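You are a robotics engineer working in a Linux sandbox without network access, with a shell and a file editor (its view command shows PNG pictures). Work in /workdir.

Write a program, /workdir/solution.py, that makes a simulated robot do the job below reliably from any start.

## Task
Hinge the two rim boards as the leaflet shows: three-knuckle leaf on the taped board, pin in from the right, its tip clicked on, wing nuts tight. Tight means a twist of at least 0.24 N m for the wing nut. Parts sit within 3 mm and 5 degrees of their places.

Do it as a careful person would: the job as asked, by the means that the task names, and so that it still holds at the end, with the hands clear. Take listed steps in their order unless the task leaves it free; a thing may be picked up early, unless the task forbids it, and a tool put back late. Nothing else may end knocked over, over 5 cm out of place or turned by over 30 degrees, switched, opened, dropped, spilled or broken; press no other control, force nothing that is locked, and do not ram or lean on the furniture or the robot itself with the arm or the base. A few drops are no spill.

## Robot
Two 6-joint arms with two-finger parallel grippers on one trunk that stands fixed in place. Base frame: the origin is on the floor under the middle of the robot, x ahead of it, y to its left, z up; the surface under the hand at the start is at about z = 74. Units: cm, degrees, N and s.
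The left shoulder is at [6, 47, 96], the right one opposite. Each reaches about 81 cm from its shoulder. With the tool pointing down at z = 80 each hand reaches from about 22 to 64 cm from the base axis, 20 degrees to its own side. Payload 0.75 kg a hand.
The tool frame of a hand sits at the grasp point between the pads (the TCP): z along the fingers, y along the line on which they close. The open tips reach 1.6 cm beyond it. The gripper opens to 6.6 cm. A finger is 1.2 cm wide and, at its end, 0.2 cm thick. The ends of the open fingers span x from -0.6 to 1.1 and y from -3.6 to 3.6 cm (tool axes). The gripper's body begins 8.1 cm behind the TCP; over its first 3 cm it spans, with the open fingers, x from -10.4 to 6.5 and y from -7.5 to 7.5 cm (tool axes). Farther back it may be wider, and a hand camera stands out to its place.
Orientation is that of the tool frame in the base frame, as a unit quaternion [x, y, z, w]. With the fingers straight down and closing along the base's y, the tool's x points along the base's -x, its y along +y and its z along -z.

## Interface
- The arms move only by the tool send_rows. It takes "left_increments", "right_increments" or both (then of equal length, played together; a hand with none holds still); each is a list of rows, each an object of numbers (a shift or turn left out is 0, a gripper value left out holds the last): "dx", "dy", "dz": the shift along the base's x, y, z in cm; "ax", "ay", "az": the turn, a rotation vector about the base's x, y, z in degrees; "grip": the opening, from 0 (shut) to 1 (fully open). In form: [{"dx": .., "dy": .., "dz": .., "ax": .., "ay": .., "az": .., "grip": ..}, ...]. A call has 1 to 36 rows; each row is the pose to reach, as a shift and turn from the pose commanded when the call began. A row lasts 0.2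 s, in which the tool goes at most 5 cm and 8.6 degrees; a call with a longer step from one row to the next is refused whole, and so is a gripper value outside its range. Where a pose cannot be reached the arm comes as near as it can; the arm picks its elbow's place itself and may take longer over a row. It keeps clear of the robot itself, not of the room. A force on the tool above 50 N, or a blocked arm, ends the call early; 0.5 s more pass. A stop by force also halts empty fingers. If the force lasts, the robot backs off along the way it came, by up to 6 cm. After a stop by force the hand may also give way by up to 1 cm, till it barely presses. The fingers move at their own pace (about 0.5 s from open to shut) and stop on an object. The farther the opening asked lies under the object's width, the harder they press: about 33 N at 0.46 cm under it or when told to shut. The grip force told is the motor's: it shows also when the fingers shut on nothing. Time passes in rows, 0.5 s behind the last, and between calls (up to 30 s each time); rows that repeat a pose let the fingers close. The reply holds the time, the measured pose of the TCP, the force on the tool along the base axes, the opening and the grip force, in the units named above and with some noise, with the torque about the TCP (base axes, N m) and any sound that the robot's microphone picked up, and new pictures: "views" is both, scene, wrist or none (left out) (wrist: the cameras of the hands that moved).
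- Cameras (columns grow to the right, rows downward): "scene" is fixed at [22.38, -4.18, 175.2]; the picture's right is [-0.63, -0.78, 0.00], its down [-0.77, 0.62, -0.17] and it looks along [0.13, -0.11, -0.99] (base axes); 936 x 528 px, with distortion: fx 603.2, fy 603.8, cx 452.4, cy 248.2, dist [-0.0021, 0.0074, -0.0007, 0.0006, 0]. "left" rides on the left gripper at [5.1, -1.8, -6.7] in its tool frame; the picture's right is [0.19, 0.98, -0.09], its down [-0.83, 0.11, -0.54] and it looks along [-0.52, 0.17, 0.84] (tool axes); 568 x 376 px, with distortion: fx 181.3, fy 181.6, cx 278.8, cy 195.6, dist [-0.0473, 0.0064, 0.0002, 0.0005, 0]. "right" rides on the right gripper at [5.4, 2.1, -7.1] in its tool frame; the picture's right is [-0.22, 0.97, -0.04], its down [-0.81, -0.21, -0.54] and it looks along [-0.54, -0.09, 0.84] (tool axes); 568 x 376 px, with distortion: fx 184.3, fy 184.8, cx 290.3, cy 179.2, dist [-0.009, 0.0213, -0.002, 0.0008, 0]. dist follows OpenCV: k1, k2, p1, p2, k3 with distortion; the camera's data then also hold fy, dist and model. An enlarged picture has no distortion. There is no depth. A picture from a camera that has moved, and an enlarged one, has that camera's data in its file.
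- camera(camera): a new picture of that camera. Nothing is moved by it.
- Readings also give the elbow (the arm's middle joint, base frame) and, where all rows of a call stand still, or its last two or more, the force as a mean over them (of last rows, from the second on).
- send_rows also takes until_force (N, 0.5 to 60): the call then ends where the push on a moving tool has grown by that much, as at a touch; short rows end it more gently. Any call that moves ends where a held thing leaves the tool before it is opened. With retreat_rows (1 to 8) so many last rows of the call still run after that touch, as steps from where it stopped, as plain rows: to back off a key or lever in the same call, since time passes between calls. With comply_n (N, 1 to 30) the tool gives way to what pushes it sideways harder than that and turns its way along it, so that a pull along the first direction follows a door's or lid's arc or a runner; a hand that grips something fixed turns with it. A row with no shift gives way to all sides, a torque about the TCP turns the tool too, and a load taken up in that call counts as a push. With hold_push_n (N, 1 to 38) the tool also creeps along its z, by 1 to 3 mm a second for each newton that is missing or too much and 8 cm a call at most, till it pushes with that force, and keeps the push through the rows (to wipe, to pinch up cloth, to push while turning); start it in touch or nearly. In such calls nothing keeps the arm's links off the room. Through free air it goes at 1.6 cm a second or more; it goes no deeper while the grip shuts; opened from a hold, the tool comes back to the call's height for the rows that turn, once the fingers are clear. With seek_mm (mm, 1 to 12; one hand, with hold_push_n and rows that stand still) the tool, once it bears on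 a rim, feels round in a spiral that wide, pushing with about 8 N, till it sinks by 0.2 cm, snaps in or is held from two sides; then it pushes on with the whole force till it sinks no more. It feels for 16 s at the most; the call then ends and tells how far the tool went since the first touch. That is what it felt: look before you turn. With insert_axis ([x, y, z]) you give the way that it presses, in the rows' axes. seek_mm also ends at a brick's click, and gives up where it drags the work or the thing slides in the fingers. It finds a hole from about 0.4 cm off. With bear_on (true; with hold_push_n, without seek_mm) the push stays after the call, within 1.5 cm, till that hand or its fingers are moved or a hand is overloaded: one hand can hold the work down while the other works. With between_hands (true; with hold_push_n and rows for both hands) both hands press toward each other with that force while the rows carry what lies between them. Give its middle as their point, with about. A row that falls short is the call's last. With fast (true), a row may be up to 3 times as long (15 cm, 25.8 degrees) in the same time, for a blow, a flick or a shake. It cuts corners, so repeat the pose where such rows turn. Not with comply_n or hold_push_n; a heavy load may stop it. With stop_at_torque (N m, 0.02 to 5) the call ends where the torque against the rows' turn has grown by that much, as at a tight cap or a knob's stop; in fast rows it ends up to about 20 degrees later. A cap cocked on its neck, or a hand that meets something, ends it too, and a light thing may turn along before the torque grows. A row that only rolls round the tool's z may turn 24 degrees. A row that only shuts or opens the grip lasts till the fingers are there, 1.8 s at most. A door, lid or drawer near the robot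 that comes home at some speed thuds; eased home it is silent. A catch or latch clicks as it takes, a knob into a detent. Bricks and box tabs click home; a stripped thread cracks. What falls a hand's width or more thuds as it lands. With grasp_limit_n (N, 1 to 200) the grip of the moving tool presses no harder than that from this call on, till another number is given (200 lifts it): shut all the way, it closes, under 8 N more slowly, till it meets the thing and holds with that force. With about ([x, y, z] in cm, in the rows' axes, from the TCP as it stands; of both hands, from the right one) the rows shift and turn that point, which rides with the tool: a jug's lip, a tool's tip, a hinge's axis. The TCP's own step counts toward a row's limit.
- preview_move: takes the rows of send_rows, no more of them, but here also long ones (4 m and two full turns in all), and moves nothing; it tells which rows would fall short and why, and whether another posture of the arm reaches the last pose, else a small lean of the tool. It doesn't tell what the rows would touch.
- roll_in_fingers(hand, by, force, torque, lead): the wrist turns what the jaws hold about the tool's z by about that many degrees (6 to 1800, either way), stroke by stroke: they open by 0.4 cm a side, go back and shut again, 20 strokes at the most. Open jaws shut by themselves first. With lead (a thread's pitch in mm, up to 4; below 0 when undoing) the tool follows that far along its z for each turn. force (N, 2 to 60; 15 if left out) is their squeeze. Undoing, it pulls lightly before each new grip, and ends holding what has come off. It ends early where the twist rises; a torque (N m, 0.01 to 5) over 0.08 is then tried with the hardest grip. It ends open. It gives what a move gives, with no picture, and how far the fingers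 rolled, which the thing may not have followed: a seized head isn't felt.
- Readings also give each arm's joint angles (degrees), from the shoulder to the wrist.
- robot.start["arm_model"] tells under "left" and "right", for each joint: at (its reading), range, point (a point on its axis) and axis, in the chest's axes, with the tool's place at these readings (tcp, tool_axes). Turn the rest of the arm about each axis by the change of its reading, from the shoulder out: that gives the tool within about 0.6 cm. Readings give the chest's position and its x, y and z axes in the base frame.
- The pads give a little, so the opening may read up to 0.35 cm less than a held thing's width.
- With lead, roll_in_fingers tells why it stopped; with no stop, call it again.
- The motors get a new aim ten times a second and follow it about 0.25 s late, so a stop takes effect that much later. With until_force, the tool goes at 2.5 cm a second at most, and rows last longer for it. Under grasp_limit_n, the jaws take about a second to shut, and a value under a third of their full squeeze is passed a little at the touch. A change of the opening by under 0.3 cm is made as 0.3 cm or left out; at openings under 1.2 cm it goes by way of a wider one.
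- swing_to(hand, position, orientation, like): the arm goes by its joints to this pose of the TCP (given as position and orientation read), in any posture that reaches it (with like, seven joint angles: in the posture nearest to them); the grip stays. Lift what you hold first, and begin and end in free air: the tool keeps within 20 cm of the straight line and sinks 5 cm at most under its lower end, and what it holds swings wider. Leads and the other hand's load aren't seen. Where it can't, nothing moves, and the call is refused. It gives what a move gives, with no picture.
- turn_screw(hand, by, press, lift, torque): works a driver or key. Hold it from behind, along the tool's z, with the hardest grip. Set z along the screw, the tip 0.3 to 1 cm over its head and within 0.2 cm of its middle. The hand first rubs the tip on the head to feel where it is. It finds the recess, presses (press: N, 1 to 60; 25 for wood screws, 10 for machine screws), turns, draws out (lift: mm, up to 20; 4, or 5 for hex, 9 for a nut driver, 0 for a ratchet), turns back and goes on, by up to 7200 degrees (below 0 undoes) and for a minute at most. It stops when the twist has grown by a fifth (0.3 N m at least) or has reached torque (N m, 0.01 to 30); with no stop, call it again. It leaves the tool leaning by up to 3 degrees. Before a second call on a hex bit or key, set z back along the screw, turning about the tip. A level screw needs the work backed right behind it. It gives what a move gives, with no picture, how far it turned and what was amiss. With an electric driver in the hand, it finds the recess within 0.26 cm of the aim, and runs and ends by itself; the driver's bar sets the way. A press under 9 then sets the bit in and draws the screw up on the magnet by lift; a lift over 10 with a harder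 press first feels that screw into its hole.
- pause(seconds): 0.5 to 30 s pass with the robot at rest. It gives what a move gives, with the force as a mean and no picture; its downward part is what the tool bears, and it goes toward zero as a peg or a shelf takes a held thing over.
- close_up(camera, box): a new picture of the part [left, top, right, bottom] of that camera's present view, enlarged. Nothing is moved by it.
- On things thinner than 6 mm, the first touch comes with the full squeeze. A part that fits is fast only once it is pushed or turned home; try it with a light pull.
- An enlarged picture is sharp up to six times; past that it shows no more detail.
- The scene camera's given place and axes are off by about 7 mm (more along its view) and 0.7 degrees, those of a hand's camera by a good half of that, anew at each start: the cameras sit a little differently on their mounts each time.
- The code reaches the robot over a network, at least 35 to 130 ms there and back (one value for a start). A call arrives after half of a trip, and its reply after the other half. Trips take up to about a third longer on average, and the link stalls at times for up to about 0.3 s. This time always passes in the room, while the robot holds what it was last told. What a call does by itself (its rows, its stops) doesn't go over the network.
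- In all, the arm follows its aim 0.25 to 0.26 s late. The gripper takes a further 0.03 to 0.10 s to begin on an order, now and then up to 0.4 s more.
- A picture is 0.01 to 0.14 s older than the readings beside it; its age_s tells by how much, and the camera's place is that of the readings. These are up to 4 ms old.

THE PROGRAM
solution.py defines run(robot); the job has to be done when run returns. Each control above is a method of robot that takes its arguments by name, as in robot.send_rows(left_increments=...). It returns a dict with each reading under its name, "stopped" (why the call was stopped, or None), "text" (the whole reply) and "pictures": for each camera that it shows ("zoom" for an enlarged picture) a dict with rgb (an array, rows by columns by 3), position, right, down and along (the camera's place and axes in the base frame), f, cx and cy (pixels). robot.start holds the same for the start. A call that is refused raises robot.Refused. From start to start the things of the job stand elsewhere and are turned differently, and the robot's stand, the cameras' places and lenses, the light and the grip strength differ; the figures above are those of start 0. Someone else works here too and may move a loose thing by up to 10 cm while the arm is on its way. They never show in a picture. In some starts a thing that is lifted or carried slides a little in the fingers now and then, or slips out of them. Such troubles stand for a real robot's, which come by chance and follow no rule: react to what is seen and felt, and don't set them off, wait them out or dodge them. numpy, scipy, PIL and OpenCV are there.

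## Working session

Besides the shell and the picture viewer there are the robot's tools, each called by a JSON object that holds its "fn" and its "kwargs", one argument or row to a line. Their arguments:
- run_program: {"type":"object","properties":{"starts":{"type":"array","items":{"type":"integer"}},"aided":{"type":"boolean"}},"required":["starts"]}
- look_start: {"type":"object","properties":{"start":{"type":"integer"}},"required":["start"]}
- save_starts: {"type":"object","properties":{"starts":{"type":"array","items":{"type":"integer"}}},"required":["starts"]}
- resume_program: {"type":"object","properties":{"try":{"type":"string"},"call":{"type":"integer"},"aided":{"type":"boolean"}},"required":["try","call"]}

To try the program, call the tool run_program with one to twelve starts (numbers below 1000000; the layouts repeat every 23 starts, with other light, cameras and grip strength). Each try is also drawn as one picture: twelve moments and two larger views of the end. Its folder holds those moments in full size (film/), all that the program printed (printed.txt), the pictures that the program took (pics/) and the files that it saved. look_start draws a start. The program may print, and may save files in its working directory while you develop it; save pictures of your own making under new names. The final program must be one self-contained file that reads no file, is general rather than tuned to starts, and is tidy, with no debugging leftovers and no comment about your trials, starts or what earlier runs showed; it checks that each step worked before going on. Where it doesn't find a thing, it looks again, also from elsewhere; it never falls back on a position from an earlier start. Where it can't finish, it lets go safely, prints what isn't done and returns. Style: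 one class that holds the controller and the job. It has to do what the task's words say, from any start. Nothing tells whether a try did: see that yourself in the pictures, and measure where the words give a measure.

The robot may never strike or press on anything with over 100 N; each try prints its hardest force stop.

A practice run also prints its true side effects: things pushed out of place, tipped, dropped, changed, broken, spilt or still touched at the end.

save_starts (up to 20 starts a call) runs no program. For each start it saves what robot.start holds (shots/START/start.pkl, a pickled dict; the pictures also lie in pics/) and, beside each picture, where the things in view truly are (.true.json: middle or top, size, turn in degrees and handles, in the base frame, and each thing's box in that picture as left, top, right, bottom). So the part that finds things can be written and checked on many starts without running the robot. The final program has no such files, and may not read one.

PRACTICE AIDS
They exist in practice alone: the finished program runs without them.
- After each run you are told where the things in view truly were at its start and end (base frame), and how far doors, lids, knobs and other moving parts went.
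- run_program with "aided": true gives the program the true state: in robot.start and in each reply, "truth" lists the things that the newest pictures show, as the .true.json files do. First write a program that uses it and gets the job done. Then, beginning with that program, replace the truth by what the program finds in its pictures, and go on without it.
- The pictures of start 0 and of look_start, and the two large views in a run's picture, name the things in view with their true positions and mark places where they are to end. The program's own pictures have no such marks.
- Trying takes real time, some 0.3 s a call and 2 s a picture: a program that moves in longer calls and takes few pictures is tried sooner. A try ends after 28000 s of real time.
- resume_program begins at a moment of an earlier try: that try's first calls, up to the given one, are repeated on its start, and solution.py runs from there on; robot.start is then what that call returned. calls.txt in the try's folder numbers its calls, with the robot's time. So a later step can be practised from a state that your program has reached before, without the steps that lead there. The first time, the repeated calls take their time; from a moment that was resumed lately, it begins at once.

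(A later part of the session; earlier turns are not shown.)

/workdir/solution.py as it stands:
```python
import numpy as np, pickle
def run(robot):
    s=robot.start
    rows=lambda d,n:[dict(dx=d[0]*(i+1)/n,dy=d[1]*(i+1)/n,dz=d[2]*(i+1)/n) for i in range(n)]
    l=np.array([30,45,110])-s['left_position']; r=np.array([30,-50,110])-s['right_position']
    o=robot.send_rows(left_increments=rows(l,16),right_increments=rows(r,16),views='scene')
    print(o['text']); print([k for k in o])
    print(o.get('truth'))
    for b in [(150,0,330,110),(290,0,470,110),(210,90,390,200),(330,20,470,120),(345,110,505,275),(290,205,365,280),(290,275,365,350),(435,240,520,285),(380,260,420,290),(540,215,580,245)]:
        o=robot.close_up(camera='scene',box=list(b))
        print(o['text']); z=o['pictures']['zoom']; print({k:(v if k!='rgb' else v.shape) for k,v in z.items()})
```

View /workdir/dev/m.jpg

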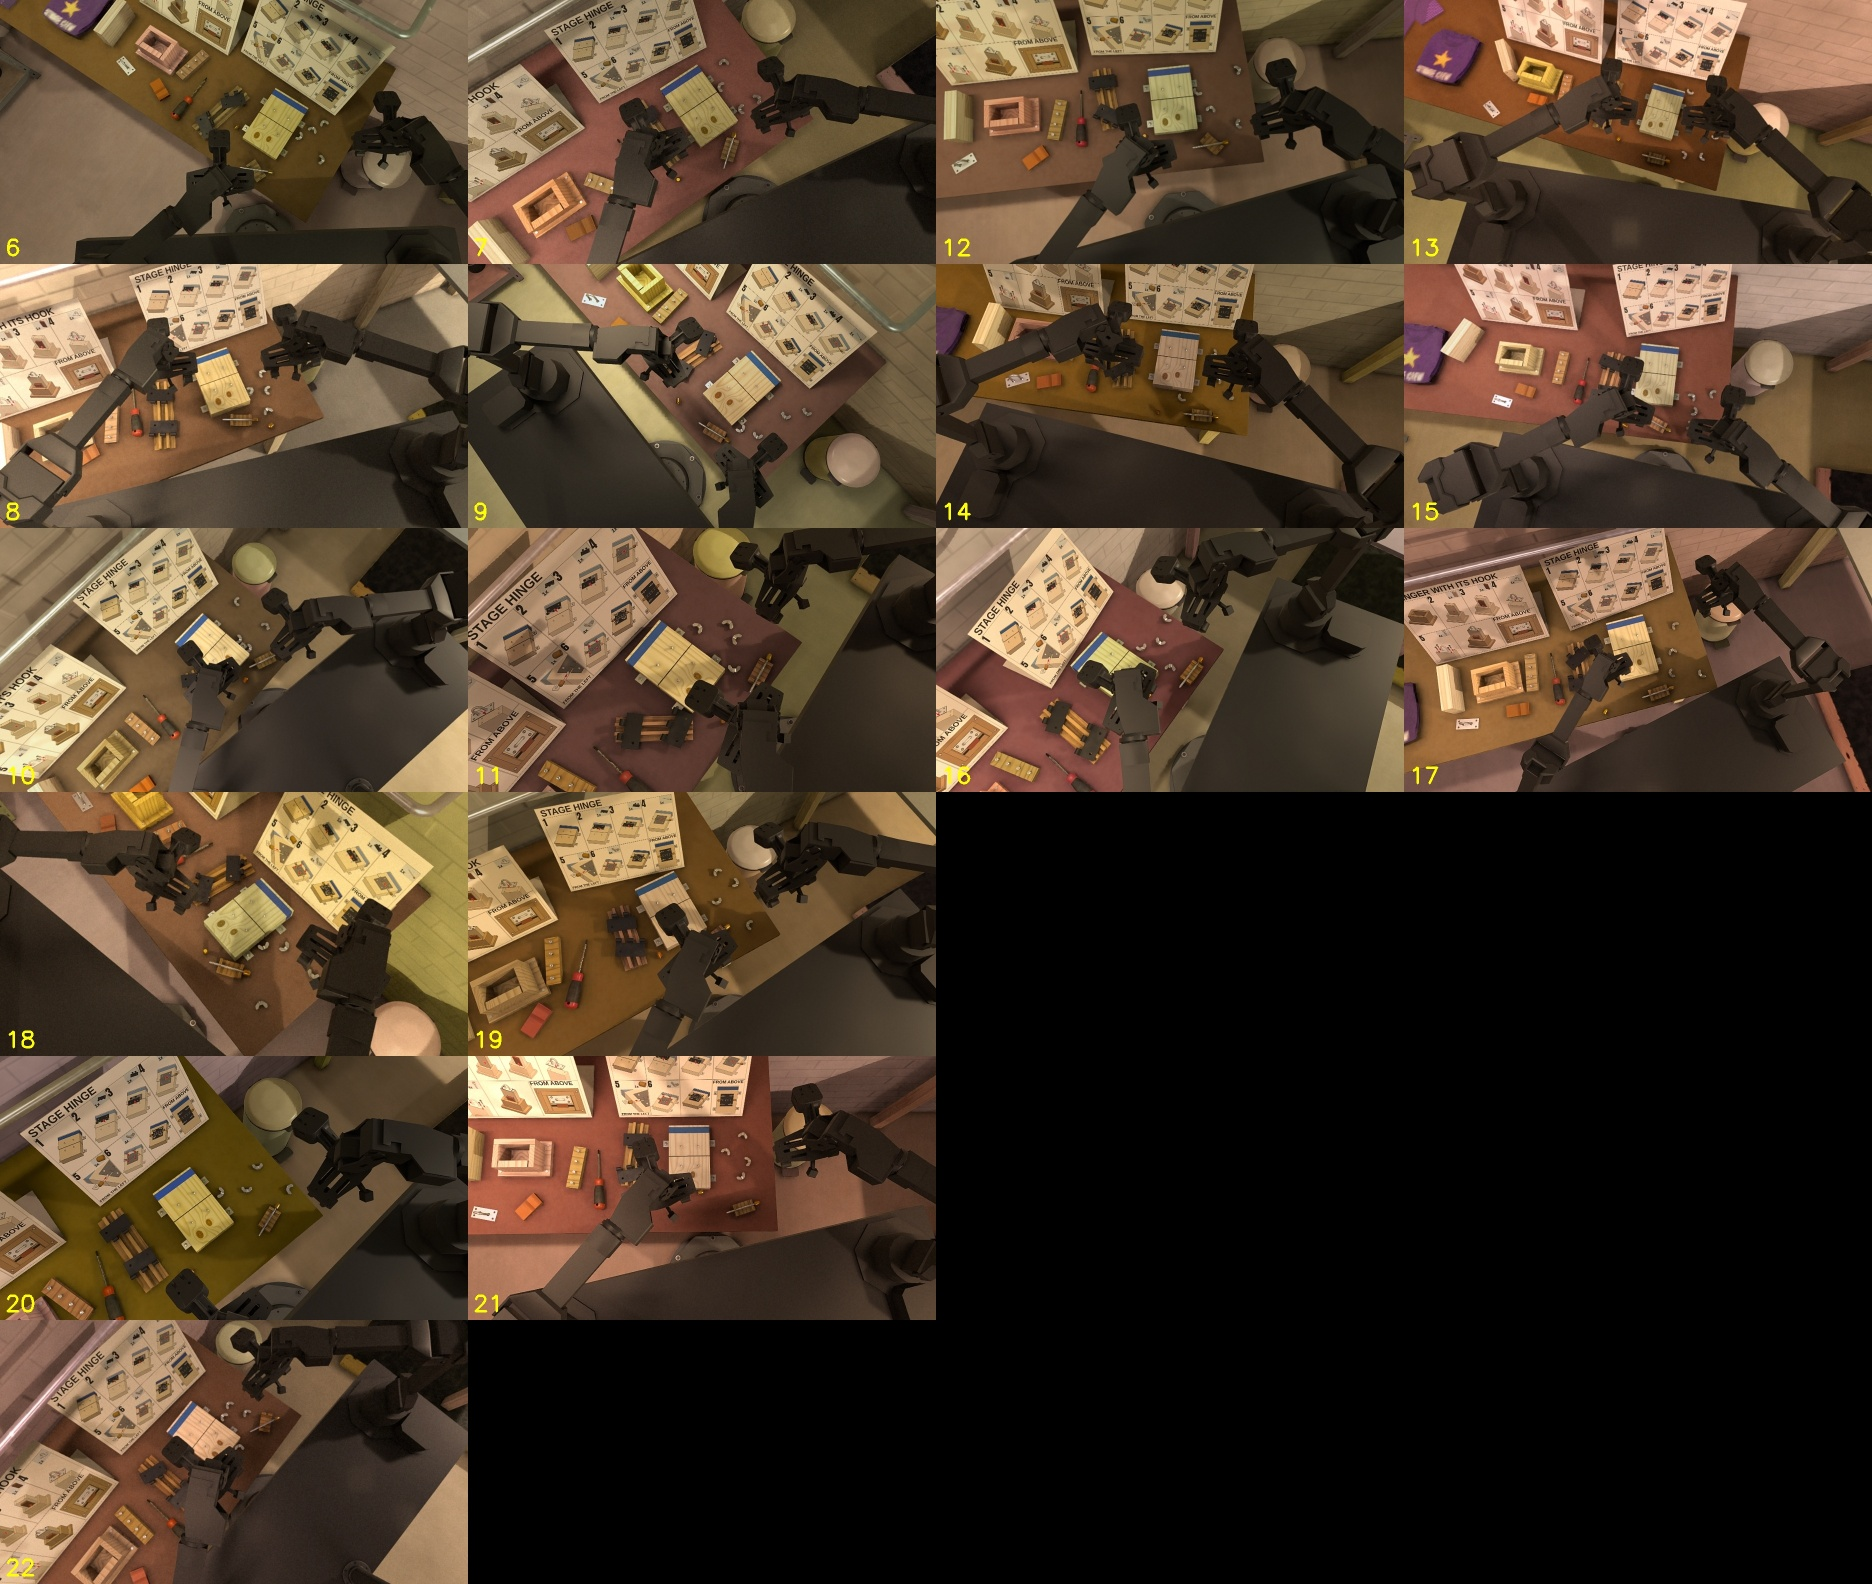

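{"fn": "run_program", "kwargs": {
  "starts": [0],
  "aided": true
}}

```text
start 0: the program ran to its end; ended at 5 s after 11 calls; force stops 0; side effects: none; picture: runs/004_start0/film.png
truly, at the start (base frame, cm): three-knuckle stage hinge leaf middle [39.2, 6.2, 76.5], turned 98.0 degrees; two-knuckle stage hinge leaf middle [49.8, 1.9, 76.5], turned 103.0 degrees; ball-head pin middle [32.1, -16.1, 75.4], turned -29.0 degrees; pin tip middle [38.1, -4.3, 74.7], turned 93.0 degrees; wing nut middle [38.1, -30.6, 74.6], turned 141.0 degrees; wing nut middle [27.6, -30.3, 74.6], turned 11.0 degrees; wing nut middle [46.8, -37.0, 74.6], turned -66.0 degrees; wing nut middle [51.3, -44.2, 74.6], turned -33.0 degrees; pin rest middle [32.0, -16.3, 74.9], turned -119.0 degrees; leaf rest middle [45.0, 3.4, 74.9], turned -110.0 degrees; cross screwdriver middle [47.0, 15.8, 75.4], turned -44.0 degrees; cross-head screw middle [54.7, 22.8, 75.9], turned -79.0 degrees; wedge middle [44.0, 30.8, 74.8], turned -55.0 degrees; cross-head screw middle [58.0, 23.4, 75.9], turned -79.0 degrees; screw block middle [59.7, 23.7, 74.9], turned -79.0 degrees
truly, at the end (base frame, cm): three-knuckle stage hinge leaf middle [39.2, 6.2, 76.5], turned 98.0 degrees; two-knuckle stage hinge leaf middle [49.8, 1.9, 76.5], turned 103.0 degrees; ball-head pin middle [32.1, -16.1, 75.4], turned -29.0 degrees; pin tip middle [38.1, -4.3, 74.7], turned 93.0 degrees; wing nut middle [38.1, -30.6, 74.6], turned 141.0 degrees; wing nut middle [27.6, -30.3, 74.6], turned 11.0 degrees; wing nut middle [46.8, -37.0, 74.6], turned -66.0 degrees; wing nut middle [51.3, -44.2, 74.6], turned -33.0 degrees; eye hook middle [45.6, 45.9, 76.1], turned -51.0 degrees; wedge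 middle [44.0, 30.8, 74.8], turned -55.0 degrees
cx': 814.8, 'cy': 1186.4, 'age_s': 0.124, 'rgb': (526, 936, 3)}
4.78 times; it has an f, cx and cy of its own
{'position': array([ 22.38,  -4.18, 175.2 ]), 'right': array([-0.6266, -0.7793,  0.    ]), 'down': array([-0.7678,  0.6173, -0.1714]), 'along': array([ 0.1336, -0.1074, -0.9852]), 'f': 2885.7, 'cx': 1197.4, 'cy': 755.8, 'age_s': 0.113, 'rgb': (526, 936, 3)}
5.27 times; it has an f, cx and cy of its own
{'position': array([ 22.38,  -4.18, 175.2 ]), 'right': array([-0.6266, -0.7793,  0.    ]), 'down': array([-0.7678,  0.6173, -0.1714]), 'along': array([ 0.1336, -0.1074, -0.9852]), 'f': 3176.7, 'cx': 744.1, 'cy': 1200.0, 'age_s': 0.103, 'rgb': (526, 936, 3)}
3.19 times; it has an f, cx and cy of its own
{'position': array([ 22.38,  -4.18, 175.2 ]), 'right': array([-0.6266, -0.7793,  0.    ]), 'down': array([-0.7678,  0.6173, -0.1714]), 'along': array([ 0.1336, -0.1074, -0.9852]), 'f': 1924.2, 'cx': 555.5, 'cy': 440.3, 'age_s': 0.116, 'rgb': (526, 936, 3)}
7.01 times; it has an f, cx and cy of its own
{'position': array([ 22.38,  -4.18, 175.2 ]), 'right': array([-0.6266, -0.7793,  0.    ]), 'down': array([-0.7678,  0.6173, -0.1714]), 'along': array([ 0.1336, -0.1074, -0.9852]), 'f': 4230.8, 'cx': 1344.6, 'cy': 302.3, 'age_s': 0.106, 'rgb': (526, 936, 3)}
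7.01 times; it has an f, cx and cy of its own
{'position': array([ 22.38,  -4.18, 175.2 ]), 'right': array([-0.6266, -0.7793,  0.    ]), 'down': array([-0.7678,  0.6173, -0.1714]), 'along': array([ 0.1336, -0.1074, -0.9852]), 'f': 4225.9, 'cx': 1343.6, 'cy': -187.6, 'age_s': 0.095, 'rgb': (526, 936, 3)}
11.01 times; it has an f, cx and cy of its own
{'position': array([ 22.38,  -4.18, 175.2 ]), 'right': array([-0.6266, -0.7793,  0.    ]), 'down': array([-0.7678,  0.6173, -0.1714]), 'along': array([ 0.1336, -0.1074, -0.9852]), 'f': 6640.7, 'cx': 191.3, 'cy': 105.5, 'age_s': 0.095, 'rgb': (526, 936, 3)}
14.90 times; it has an f, cx and cy of its own
{'position': array([ 22.38,  -4.18, 175.2 ]), 'right': array([-0.6266, -0.7793,  0.    ]), 'down': array([-0.7678,  0.6173, -0.1714]), 'along': array([ 0.1336, -0.1074, -0.9852]), 'f': 8987.7, 'cx': 1249.4, 'cy': -136.7, 'age_s': 0.118, 'rgb': (526, 936, 3)}
14.90 times; it has an f, cx and cy of its own
{'position': array([ 22.38,  -4.18, 175.2 ]), 'right': array([-0.6266, -0.7793,  0.    ]), 'down': array([-0.7678,  0.6173, -0.1714]), 'along': array([ 0.1336, -0.1074, -0.9852]), 'f': 8987.7, 'cx': -1134.8, 'cy': 533.3, 'age_s': 0.107, 'rgb': (526, 936, 3)}
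```

```bash
cd /workdir && ls -R runs/004_start0; head -c 2500 runs/004_start0/printed.txt; cat runs/004_start0/calls.txt | cut -c1-200
cat > dev/mont.py <<'E'
import sys,cv2,numpy as np
def mont(ims,cols,out,w=None,labels=None):
    w=w or max(i.shape[1] for i in ims)
    ims=[cv2.resize(i,(w,int(i.shape[0]*w/i.shape[1])),interpolation=cv2.INTER_AREA if i.shape[1]>w else cv2.INTER_CUBIC) for i in ims]
    h=max(i.shape[0] for i in ims)
    ims=[np.pad(i,((0,h-i.shape[0]),(0,0),(0,0))) for i in ims]
    if labels:
        for i,l in zip(ims,labels): cv2.putText(i,l,(4,14),0,.45,(0,255,255),1)
    while len(ims)%cols: ims.append(ims[0]*0)
    cv2.imwrite(out,np.vstack([np.hstack(ims[i:i+cols]) for i in range(0,len(ims),cols)]))
if __name__=='__main__':
    out,cols,w=sys.argv[1],int(sys.argv[2]),int(sys.argv[3]); fs=sys.argv[4:]
    mont([cv2.imread(f) for f in fs],cols,out,w,[f.replace('runs/','').replace('pics/','')[:-4] for f in fs])
E
P=runs/004_start0/pics; python3 dev/mont.py dev/a.jpg 2 936 $(ls $P/*zoom*.png | head -4); python3 dev/mont.py dev/b.jpg 2 936 $(ls $P/*zoom*.png | tail -6)
```

```text
runs/004_start0:
calls.txt
film
film.png
pics
printed.txt
solution.py

runs/004_start0/film:
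00_0s.png
01_0s.png
02_0s.png
03_4s.png
04_4s.png
05_4s.png
06_4s.png
07_4s.png
08_4s.png
09_5s.png
10_5s.png
11_5s.png

runs/004_start0/pics:
000_left.json
000_left.png
000_right.json
000_right.png
000_scene.json
000_scene.png
001_scene.json
001_scene.png
002_zoom.json
002_zoom.png
003_zoom.json
003_zoom.png
004_zoom.json
004_zoom.png
005_zoom.json
005_zoom.png
006_zoom.json
006_zoom.png
007_zoom.json
007_zoom.png
008_zoom.json
008_zoom.png
009_zoom.json
009_zoom.png
010_zoom.json
010_zoom.png
011_zoom.json
011_zoom.png
t: 3.8
left_position: [30.08, 44.83, 110.32]
left_orientation: [0.002, 1.0, -0.002, -0.013]
left_force: [0.7, -0.3, -4.6]
left_torque: [0.04, -0.25, 0.03]
left_gripper_width: 6.6
left_gripper_force: 0.1
left_joint angles: [4.8, -20.7, 0.0, 102.8, 0.4, 99.4, 4.6]
left_elbow: [1.01, 47.39, 126.2]
right_position: [30.2, -50.02, 109.41]
right_orientation: [-0.001, 1.0, 0.002, -0.016]
right_force: [0.2, 0.5, -6.0]
right_torque: [-0.09, -0.22, -0.02]
right_gripper_width: 6.6
right_gripper_force: 0.1
right_joint angles: [-7.0, -20.3, 0.0, 104.2, -0.1, 97.9, -7.2]
right_elbow: [1.2, -46.4, 126.2]
left joints allow a turn about the tool's z of: [180.0, -170.0]
right joints allow a turn about the tool's z of: [180.0, -160.0]
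chest position: [-0.01, -0.02, 96.0]
chest axes: [[1.0, 0.0, 0.0], [0.0, 1.0, 0.0], [0.0, 0.0, 1.0]]
['stopped', 'text', 't', 'left_position', 'left_orientation', 'left_force', 'left_torque', 'left_gripper_width', 'left_gripper_force', 'left_joint angles', 'left_elbow', 'right_position', 'right_orientation', 'right_force', 'right_torque', 'right_gripper_width', 'right_gripper_force', 'right_joint angles', 'right_elbow', "left joints allow a turn about the tool's z of", "right joints allow a turn about the tool's z of", 'chest position', 'chest axes', 'truth', 'pictures']
[{'name': 'three-knuckle stage hinge leaf', 'centre': [39.2, 6.2, 76.5], 'size': [8.8, 5.5, 1.5], 'yaw': 98.0, 'tilt': 0, 'foot_top_z': [75.8, 77.3]}, {'name': 'two-knuckle stage hinge leaf', 'centre': [49.8, 1.9, 76.5], 'size': [8.8, 5.5, 1.5], 'yaw': 103.0, 'tilt': 0, 'foot_top_z': [75.8, 77.3]}, {'name': 'ball-head pin', 'centre': [32.1, -16.1, 75.4], 'size': [1.5, 1.5, 11.6], 'yaw': -29.0, 'tilt': 90, 'foot_top_z': [74.5, 76.3]}, {'name': 'pin tip', 'centre': [38.1, -4.3, 74.7], 'size': [1.5, 1.5, 1.8], 'yaw': 93.0, 'tilt': 90, 'foot_top_z': [73.9, 75.4]}, {'name': 'wing nut', 'centre': [38.1, -30.6, 74.6], 'size': [3.2, 1.2, 1.8], 'yaw': 141.0, 'tilt': 90, 'foot_top_z': [73.9, 75.2]}, {'name': 'wing nut', 'centre': [27.6, -30.3, 74.6], 'size': [3.2, 1.2, 1.8], 'yaw': 11.0, 'tilt': 90, 'foot_top_z': [73.9, 75.2]}, {'name': 'wing nut', 'centre': [46.8, -37.0, 74.6], 'size': [3.2, 1.2, 1.8], 'yaw': -66.0, 'tilt': 90, 'foot_top_z': [73.9, 75.2]}, {'name': 'wing nut', 'centre': [51.3, -44.2, 74.6], 'size': [3.2, 1.2, 1.8], 'yaw': -33.0, 'tilt': 90, 'foot_top_z': [73.9, 75.2]}, {'name': 'eye hook', 'centre': [45.6, 45.9, 76.1], 'size': [7.6, 3.5, 4.2], 'yaw': -51.0, 'tilt': 0, 'f1 3.8 s send_rows
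2 3.9 s close_up
3 4.0 s close_up
4 4.0 s close_up
5 4.1 s close_up
6 4.2 s close_up
7 4.3 s close_up
8 4.4 s close_up
9 4.5 s close_up
10 4.6 s close_up
11 4.7 s close_up
```

View /workdir/dev/a.jpg

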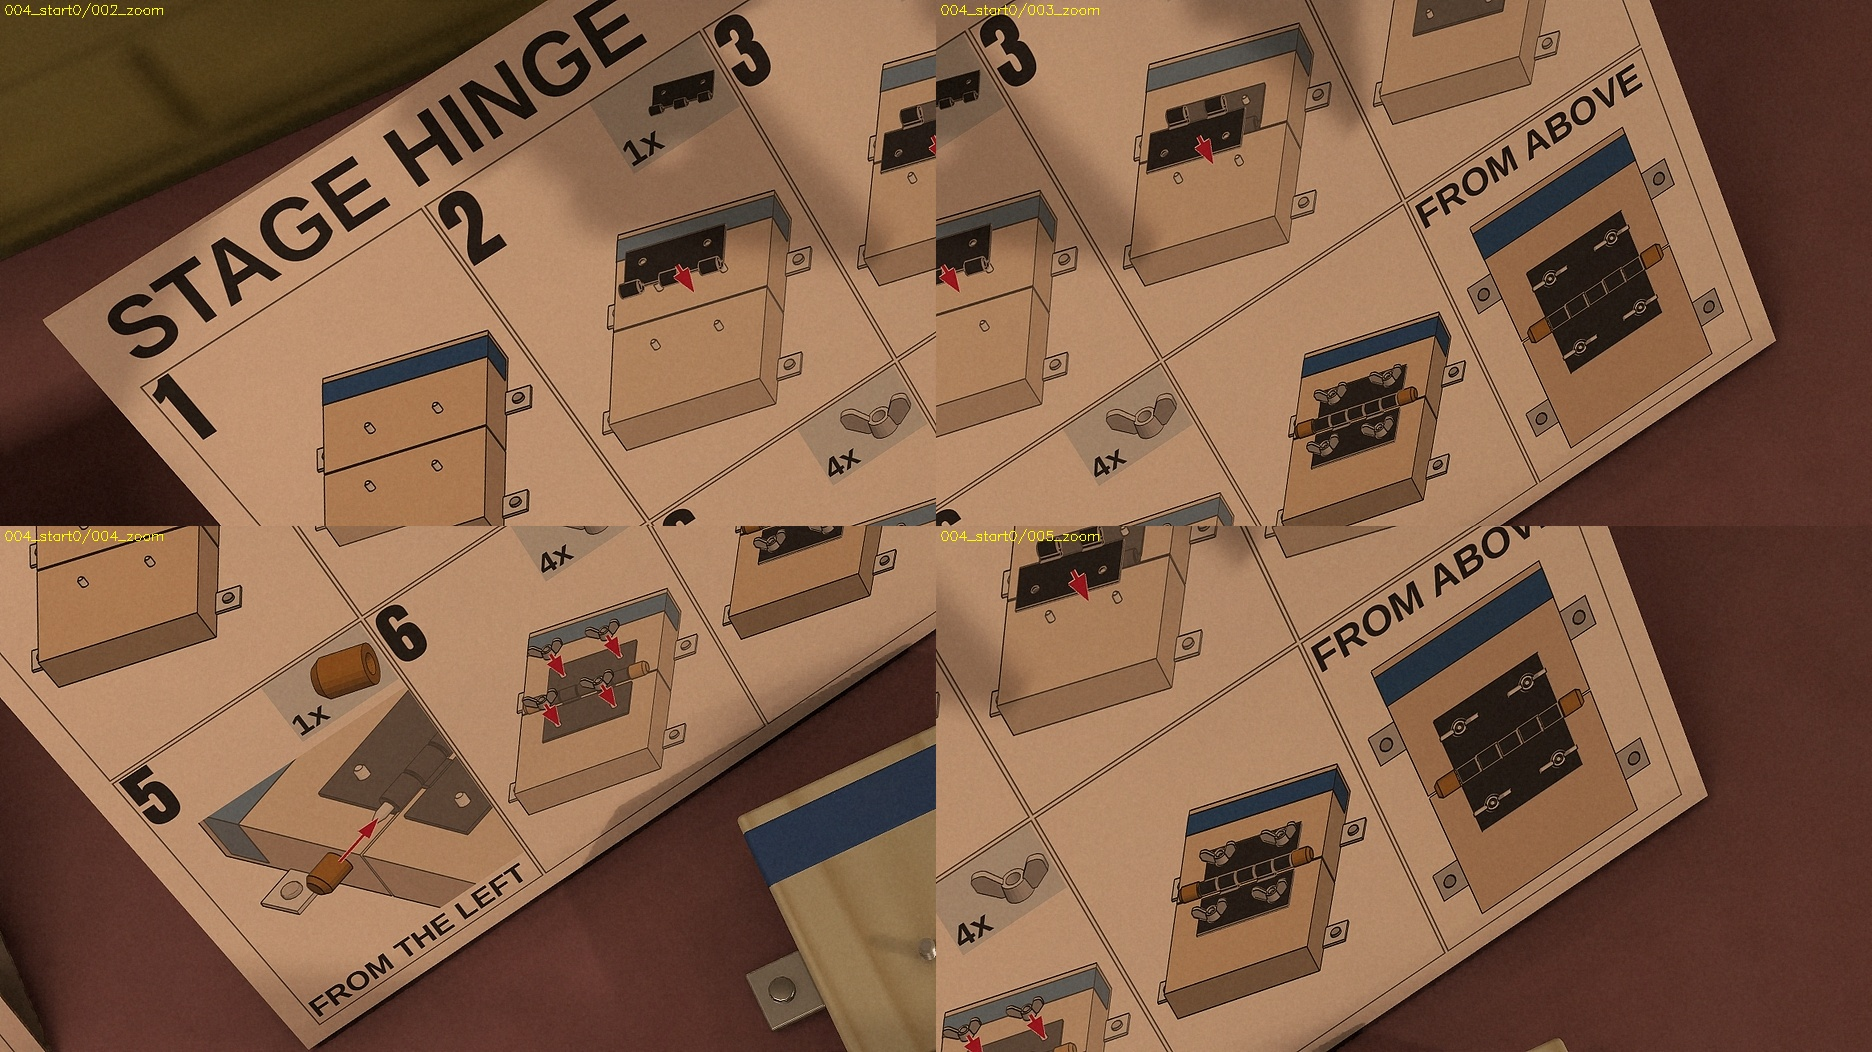

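View /workdir/dev/b.jpg

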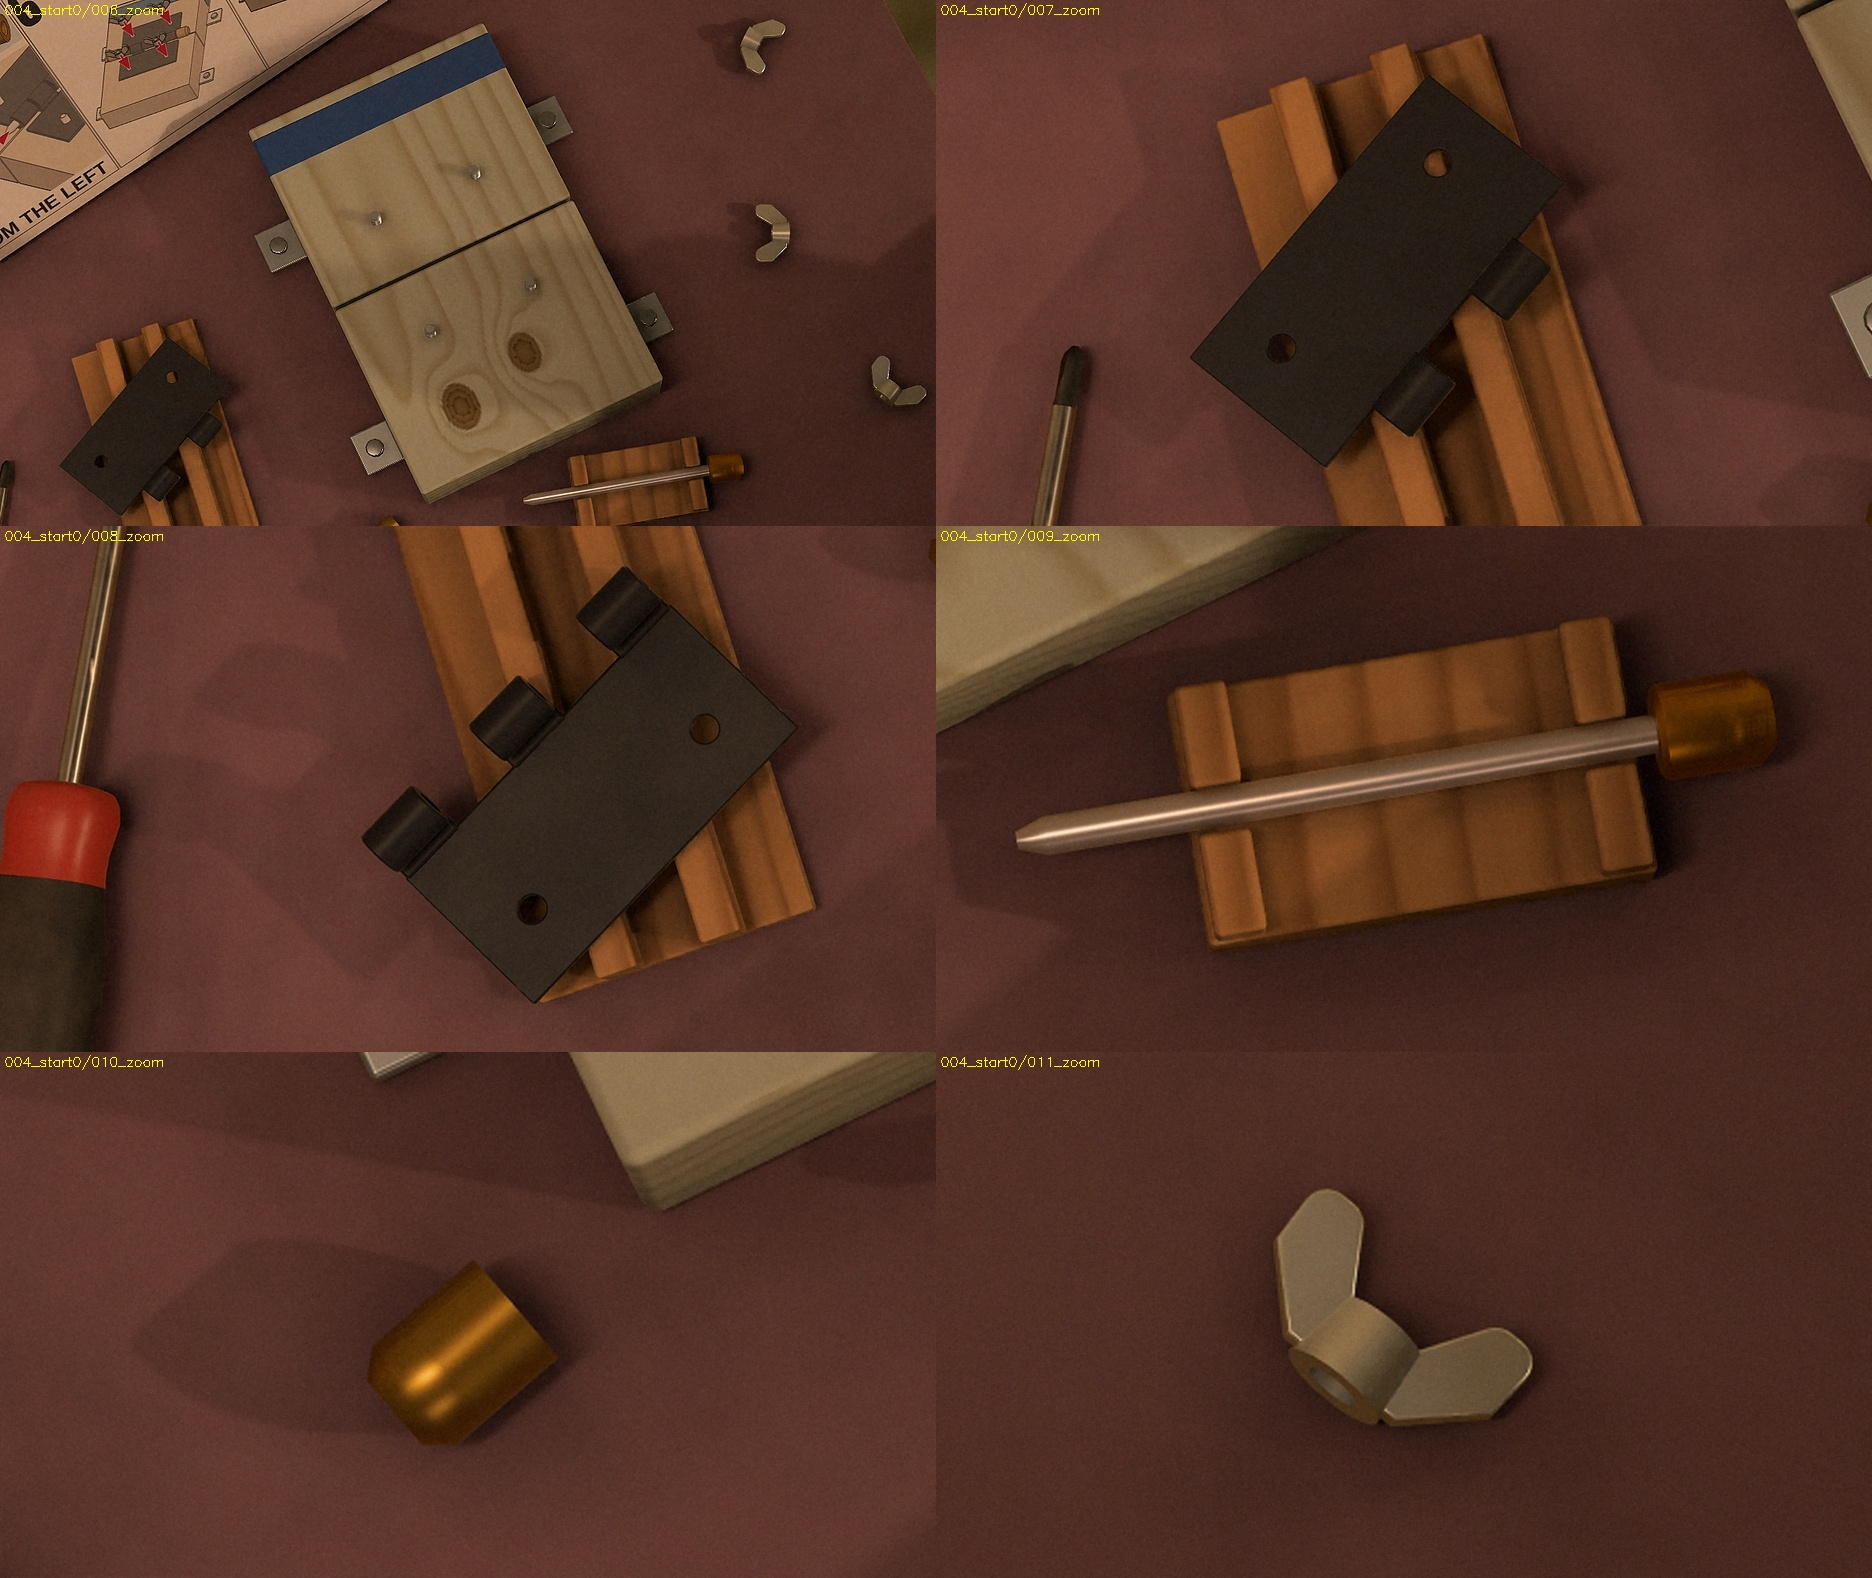

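{"fn": "save_starts", "kwargs": {
  "starts": [23,24,26,46,49]
}}

```text
shots/23: start.pkl, pics/000_scene.true.json, pics/000_right.true.json, pics/000_left.true.json
shots/24: start.pkl, pics/000_scene.true.json, pics/000_right.true.json, pics/000_left.true.json
shots/26: start.pkl, pics/000_scene.true.json, pics/000_right.true.json, pics/000_left.true.json
shots/46: start.pkl, pics/000_scene.true.json, pics/000_right.true.json, pics/000_left.true.json
shots/49: start.pkl, pics/000_scene.true.json, pics/000_right.true.json, pics/000_left.true.json
```

```bash
cd /workdir && which gcc g++ cc clang; python3 -c "
import sys,pkgutil
print([m.name for m in pkgutil.iter_modules() if 'site-packages' in str(m.module_finder)])
import cv2,scipy,numpy;print(cv2.__version__,scipy.__version__,numpy.__version__)"
python3 -c "
import pickle,cv2,numpy as np,json
for s in list(range(23))+[23,24,26,46,49]:
    d=pickle.load(open(f'shots/{s}/start.pkl','rb'))
    p=d['pictures']['scene']; im=p['rgb'].astype(float)
    m=((im[...,2]>1.2*im[...,0]+5)&(im[...,1]>im[...,0])).astype(np.uint8)
    n,l,st,c=cv2.connectedComponentsWithStats(m); k=1+st[1:,4].argmax()
    v,u=np.nonzero(l==k)
    r=np.outer((u-p['cx'])/p['f'],p['right'])+np.outer((v-p['cy'])/p['f'],p['down'])+p['along']
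    P=p['position']+r*((78-p['position'][2])/r[:,2:])
    c=P[:,:2].mean(0); w,V=np.linalg.eigh(np.cov(P[:,:2].T)); a=V[:,0]*np.sign(V[0,0])
    b=c-a*7.5
    sh=[d['arm_model'][h]['point'][1] for h in ('left','right')]
    print(s,b.round(1),round(np.degrees(np.arctan2(a[1],a[0]))),'L %.0f R %.0f'%tuple(np.linalg.norm(b-x[:2]) for x in sh),sh[0],d['chest position'][2],p['position'],d['pictures']['left']['f'],d['pictures']['right']['f'])
for s in (0,23,46,3,26,49):
    print(s,[(t['name'][:5],t['centre'],t['yaw'],t['tilt'],t['size'][0]) for t in json.load(open(f'shots/{s}/pics/000_scene.true.json'))['things'][:6]])
"
```

```text
['OpenGL', 'PIL', 'absl', 'etils', 'fsspec', 'glfw', 'importlib_resources', 'mujoco', 'numpy', 'scipy', 'typing_extensions', 'zipp']
4.12.0 1.16.1 2.3.5
0 [ 48.3 -17.1] -13 L 77 R 52 [6.0, 47.0, 0.0] 96.0 [ 22.38  -4.18 175.2 ] 181.3 184.3
1 [47.6 -2.5] -14 L 65 R 61 [6.0, 47.0, 0.0] 96.02 [  1.83   1.44 165.31] 212.1 171.5
2 [47.  12.8] 6 L 53 R 73 [6.0, 47.0, 0.0] 96.0 [ 19.75   5.86 172.84] 191.6 207.7
3 [52.2  3.1] 5 L 64 R 68 [6.0, 47.0, 0.0] 96.01 [  5.38 -94.22 157.13] 175.2 198.9
4 [52.6  8. ] 10 L 61 R 72 [6.0, 47.0, 0.0] 96.01 [ 27.81  11.7  173.09] 192.6 181.1
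5 [47.6  4.7] 1 L 59 R 66 [6.0, 47.0, 0.0] 95.99 [ 15.77  -3.72 172.23] 164.9 176.7
6 [57.3 -6.7] -35 L 74 R 65 [6.0, 47.0, 0.0] 96.0 [ 31.79   7.62 175.55] 240.8 186.7
7 [51.7  5. ] 10 L 62 R 69 [6.0, 47.0, 0.0] 96.01 [ 26.95  15.35 173.05] 174.4 189.1
8 [49.7  1.9] 9 L 63 R 66 [6.0, 47.0, 0.0] 96.0 [  2.3   11.19 171.34] 242.2 177.6
9 [55.9  6.9] 2 L 64 R 73 [6.0, 47.0, 0.0] 96.0 [ 31.91  -1.9  175.06] 190.8 172.0
10 [48.2  8.4] 9 L 57 R 70 [6.0, 47.0, 0.0] 96.02 [ 23.36  14.61 173.54] 232.5 205.6
11 [55.4 -0.4] -4 L 68 R 68 [6.0, 47.0, 0.0] 96.0 [ 30.98  14.91 173.98] 168.7 180.9
12 [58.5 -6.2] -9 L 75 R 67 [6.0, 47.0, 0.0] 95.98 [ 29.09   4.77 174.74] 168.8 223.4
13 [47.9 -0. ] -8 L 63 R 63 [6.0, 47.0, 0.0] 95.99 [ 11.14   2.82 170.01] 197.4 167.7
14 [54.8  4.4] 6 L 65 R 71 [6.0, 47.0, 0.0] 96.0 [  5.98  -1.83 169.51] 182.3 186.6
15 [52.2 11. ] 5 L 59 R 74 [6.0, 47.0, 0.0] 96.0 [ 23.33   8.15 176.4 ] 184.6 188.1
16 [53.9 -7.3] -10 L 72 R 62 [6.0, 47.0, 0.0] 96.0 [ 20.42  16.39 171.19] 194.9 234.3
17 [ 49.5 -14.2] -11 L 75 R 54 [6.0, 47.0, 0.0] 95.99 [  9.43   1.49 208.4 ] 290.6 187.1
18 [ 51.5 -10.5] -13 L 73 R 58 [6.0, 47.0, 0.0] 96.0 [ 16.41 -31.07 166.22] 176.3 160.6
19 [56.5  3.2] -5 L 67 R 71 [6.0, 47.0, 0.0] 95.99 [ 19.92  17.57 172.09] 189.8 161.6
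20 [54.7 -5.6] -5 L 72 R 64 [6.0, 47.0, 0.0] 96.01 [ 32.83   1.12 171.14] 183.5 180.0
21 [48.3  1.1] -13 L 62 R 64 [6.0, 47.0, 0.0] 96.01 [ 23.02   7.29 171.07] 202.6 180.3
22 [46.7 -1.8] 4 L 64 R 61 [6.0, 47.0, 0.0] 96.0 [ 23.25   8.49 171.83] 228.6 194.7
23 [ 48.8 -16.1] -13 L 76 R 53 [6.0, 47.0, 0.0] 96.01 [ 19.49 -23.08 173.58] 216.2 195.6
24 [48.  -1.7] -14 L 64 R 62 [6.0, 47.0, 0.0] 96.0 [ 10.61  22.68 202.7 ] 187.9 168.1
26 [50.3  3.7] 10 L 62 R 67 [6.0, 47.0, 0.0] 96.01 [  4.48  12.11 208.62] 211.6 183.0
46 [ 48.5 -15.6] -13 L 76 R 53 [6.0, 47.0, 0.0] 96.0 [ 21.8   -5.62 175.28] 174.4 165.4
49 [50.3  2.2] 6 L 63 R 66 [6.0, 47.0, 0.0] 95.99 [ 19.95 -63.22 144.69] 161.7 203.8
0 [('three', [39.2, 6.2, 76.5], 98.0, 0, 8.8), ('two-k', [49.8, 1.9, 76.5], 103.0, 0, 8.8), ('ball-', [32.1, -16.1, 75.4], -29.0, 90, 1.5), ('pin t', [38.1, -4.3, 74.7], 93.0, 90, 1.5), ('wing ', [38.1, -30.6, 74.6], 141.0, 90, 3.2), ('wing ', [27.6, -30.3, 74.6], 11.0, 90, 3.2)]
23 [('three', [39.2, 6.2, 76.5], 98.0, 0, 8.8), ('two-k', [49.8, 1.9, 76.5], 103.0, 0, 8.8), ('ball-', [32.1, -16.1, 75.4], -29.0, 90, 1.5), ('pin t', [38.1, -4.3, 74.7], 93.0, 90, 1.5), ('wing ', [38.1, -30.6, 74.6], 141.0, 90, 3.2), ('wing ', [27.6, -30.3, 74.6], 11.0, 90, 3.2)]
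46 [('three', [39.2, 6.2, 76.5], 98.0, 0, 8.8), ('two-k', [49.8, 1.9, 76.5], 103.0, 0, 8.8), ('ball-', [32.1, -16.1, 75.4], -29.0, 90, 1.5), ('pin t', [38.1, -4.3, 74.7], 93.0, 90, 1.5), ('wing ', [38.1, -30.6, 74.6], 141.0, 90, 3.2), ('wing ', [27.6, -30.3, 74.6], 11.0, 90, 3.2)]
3 [('three', [36.3, 24.9, 76.8], -56.0, 0, 8.5), ('two-k', [46.2, 27.0, 76.8], 76.0, 0, 8.5), ('ball-', [40.4, -15.1, 75.8], 1.0, 90, 1.4), ('pin t', [35.9, 5.9, 75.1], 147.0, 90, 1.4), ('wing ', [50.2, -16.9, 75.0], -45.0, 90, 3.1), ('wing ', [32.1, -9.4, 75.2], -50.0, 0, 3.1)]
26 [('three', [36.3, 24.9, 76.8], -56.0, 0, 8.5), ('two-k', [46.2, 27.0, 76.8], 76.0, 0, 8.5), ('ball-', [40.4, -15.1, 75.8], 1.0, 90, 1.4), ('pin t', [35.9, 5.9, 75.1], 147.0, 90, 1.4), ('wing ', [50.2, -16.9, 75.0], -45.0, 90, 3.1), ('wing ', [32.1, -9.4, 75.2], -50.0, 0, 3.1)]
49 [('three', [36.3, 24.9, 76.8], -56.0, 0, 8.5), ('two-k', [46.2, 27.0, 76.8], 76.0, 0, 8.5), ('ball-', [40.4, -15.1, 75.8], 1.0, 90, 1.4), ('pin t', [35.9, 5.9, 75.1], 147.0, 90, 1.4), ('wing ', [50.2, -16.9, 75.0], -45.0, 90, 3.1), ('wing ', [32.1, -9.4, 75.2], -50.0, 0, 3.1)]which: no gcc in (/usr/local/sbin:/usr/local/bin:/usr/sbin:/usr/bin:/sbin:/bin)
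which: no g++ in (/usr/local/sbin:/usr/local/bin:/usr/sbin:/usr/bin:/sbin:/bin)
which: no cc in (/usr/local/sbin:/usr/local/bin:/usr/sbin:/usr/bin:/sbin:/bin)
which: no clang in (/usr/local/sbin:/usr/local/bin:/usr/sbin:/usr/bin:/sbin:/bin)
```

```bash
cd /workdir && cat > dev/k0.py <<'E'
import numpy as np, pickle, time
from scipy.spatial.transform import Rotation as Rot
def Rz(a): return Rot.from_euler('z',a,degrees=True).as_matrix()
def Ry(a): return Rot.from_euler('y',a,degrees=True).as_matrix()
def Rx(a): return Rot.from_euler('x',a,degrees=True).as_matrix()
DOWN=np.diag([-1.,1,-1])
class X:
    def __init__(s,robot):
        s.r=robot; s.o=robot.start; s.log=[robot.start]
        s.cmd={h:s.pose(h) for h in('left','right')}
    def pose(s,h): return np.array(s.o[h+'_position']),Rot.from_quat(s.o[h+'_orientation']).as_matrix()
    def go(s,h,p=None,R=None,grip=None,v=3,hold=0,**kw):
        p0,R0=s.cmd[h]; p=p0 if p is None else np.array(p,float); R=R0 if R is None else R
        w=Rot.from_matrix(R@R0.T).as_rotvec(degrees=True); d=p-p0
        n=int(max(1,np.ceil(np.linalg.norm(d)/v),np.ceil(np.linalg.norm(w)/8)))
        rows=[dict(zip(('dx','dy','dz','ax','ay','az'),map(float,np.r_[d,w]*min(1,(i+1)/n)))) for i in range(n+hold)]
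        if grip is not None: rows[0]['grip']=grip
        s.o=s.r.send_rows(**{h+'_increments':rows},**kw); s.cmd[h]=(p,R)
        s.o['cmd']=dict(s.cmd); s.log.append(s.o)
        if s.o['stopped']: print('STOP',s.o['text'])
        return s.o
    def cam(s,c):
        o=s.r.camera(camera=c); s.log.append(o); return o
    def zoom(s,c,b):
        o=s.r.close_up(camera=c,box=[float(x) for x in b]); s.log.append(o); return o
    def zoom_at(s,c,P,half):
        p=s.r.start['pictures'][c]; d=np.array(P)-p['position']; z=d@p['along']
        u=p['cx']+p['f']*(d@p['right'])/z; v=p['cy']+p['f']*(d@p['down'])/z; r=half*p['f']/z
        return s.zoom(c,[u-r,v-r,u+r,v+r])
    def save(s): pickle.dump(s.log,open('log.pkl','wb'))
E
cat dev/k0.py - > solution.py <<'E'
import os,sys
def run(robot):
    x=X(robot); print(os.getcwd(),sys.version)
    x.go('left',[30,45,110],DOWN)
    x.go('right',[44,-17,84],DOWN)
    for g in (1,0.5,0.2,0):
        x.go('right',grip=g,hold=3); print(x.o['right_gripper_width'])
        o=x.cam('right'); print(o['text'],list(o))
        o=x.zoom('right',[180,130,380,230]); print(o['text'])
    x.go('right',[44,-17,100],DOWN,grip=1)
    R=Rz(40)@Ry(-90)@DOWN
    x.go('right',[44,-12,100],R)
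    x.zoom_at('scene',np.array([44,-12,100])-8*R[:,2],13);x.zoom_at('scene',np.array([44,-12,100])-2*R[:,2],5.5)
    R=R@Rz(90)
    x.go('right',[44,-12,100],R,grip=0)
    x.zoom_at('scene',np.array([44,-12,100])-8*R[:,2],13);x.zoom_at('scene',np.array([44,-12,100])-2*R[:,2],5.5)
    R=Rz(40)@Ry(-30)@DOWN
    p=np.array([52,-8,90.])
    x.go('right',p,R)
    for ax in range(3):
        for st in [.2]*5+[-.2]*10+[.2]*5:
            p=p.copy();p[ax]+=st
            o=x.go('right',p); print(p.round(2),o['right_position'],o['right_force'],o['right_joint angles'],o['t'])
    for i in range(3):
        o=robot.pause(seconds=2); print(o['right_position'],o['right_force'])
    x.save()
E
```

```text
(no output)
```

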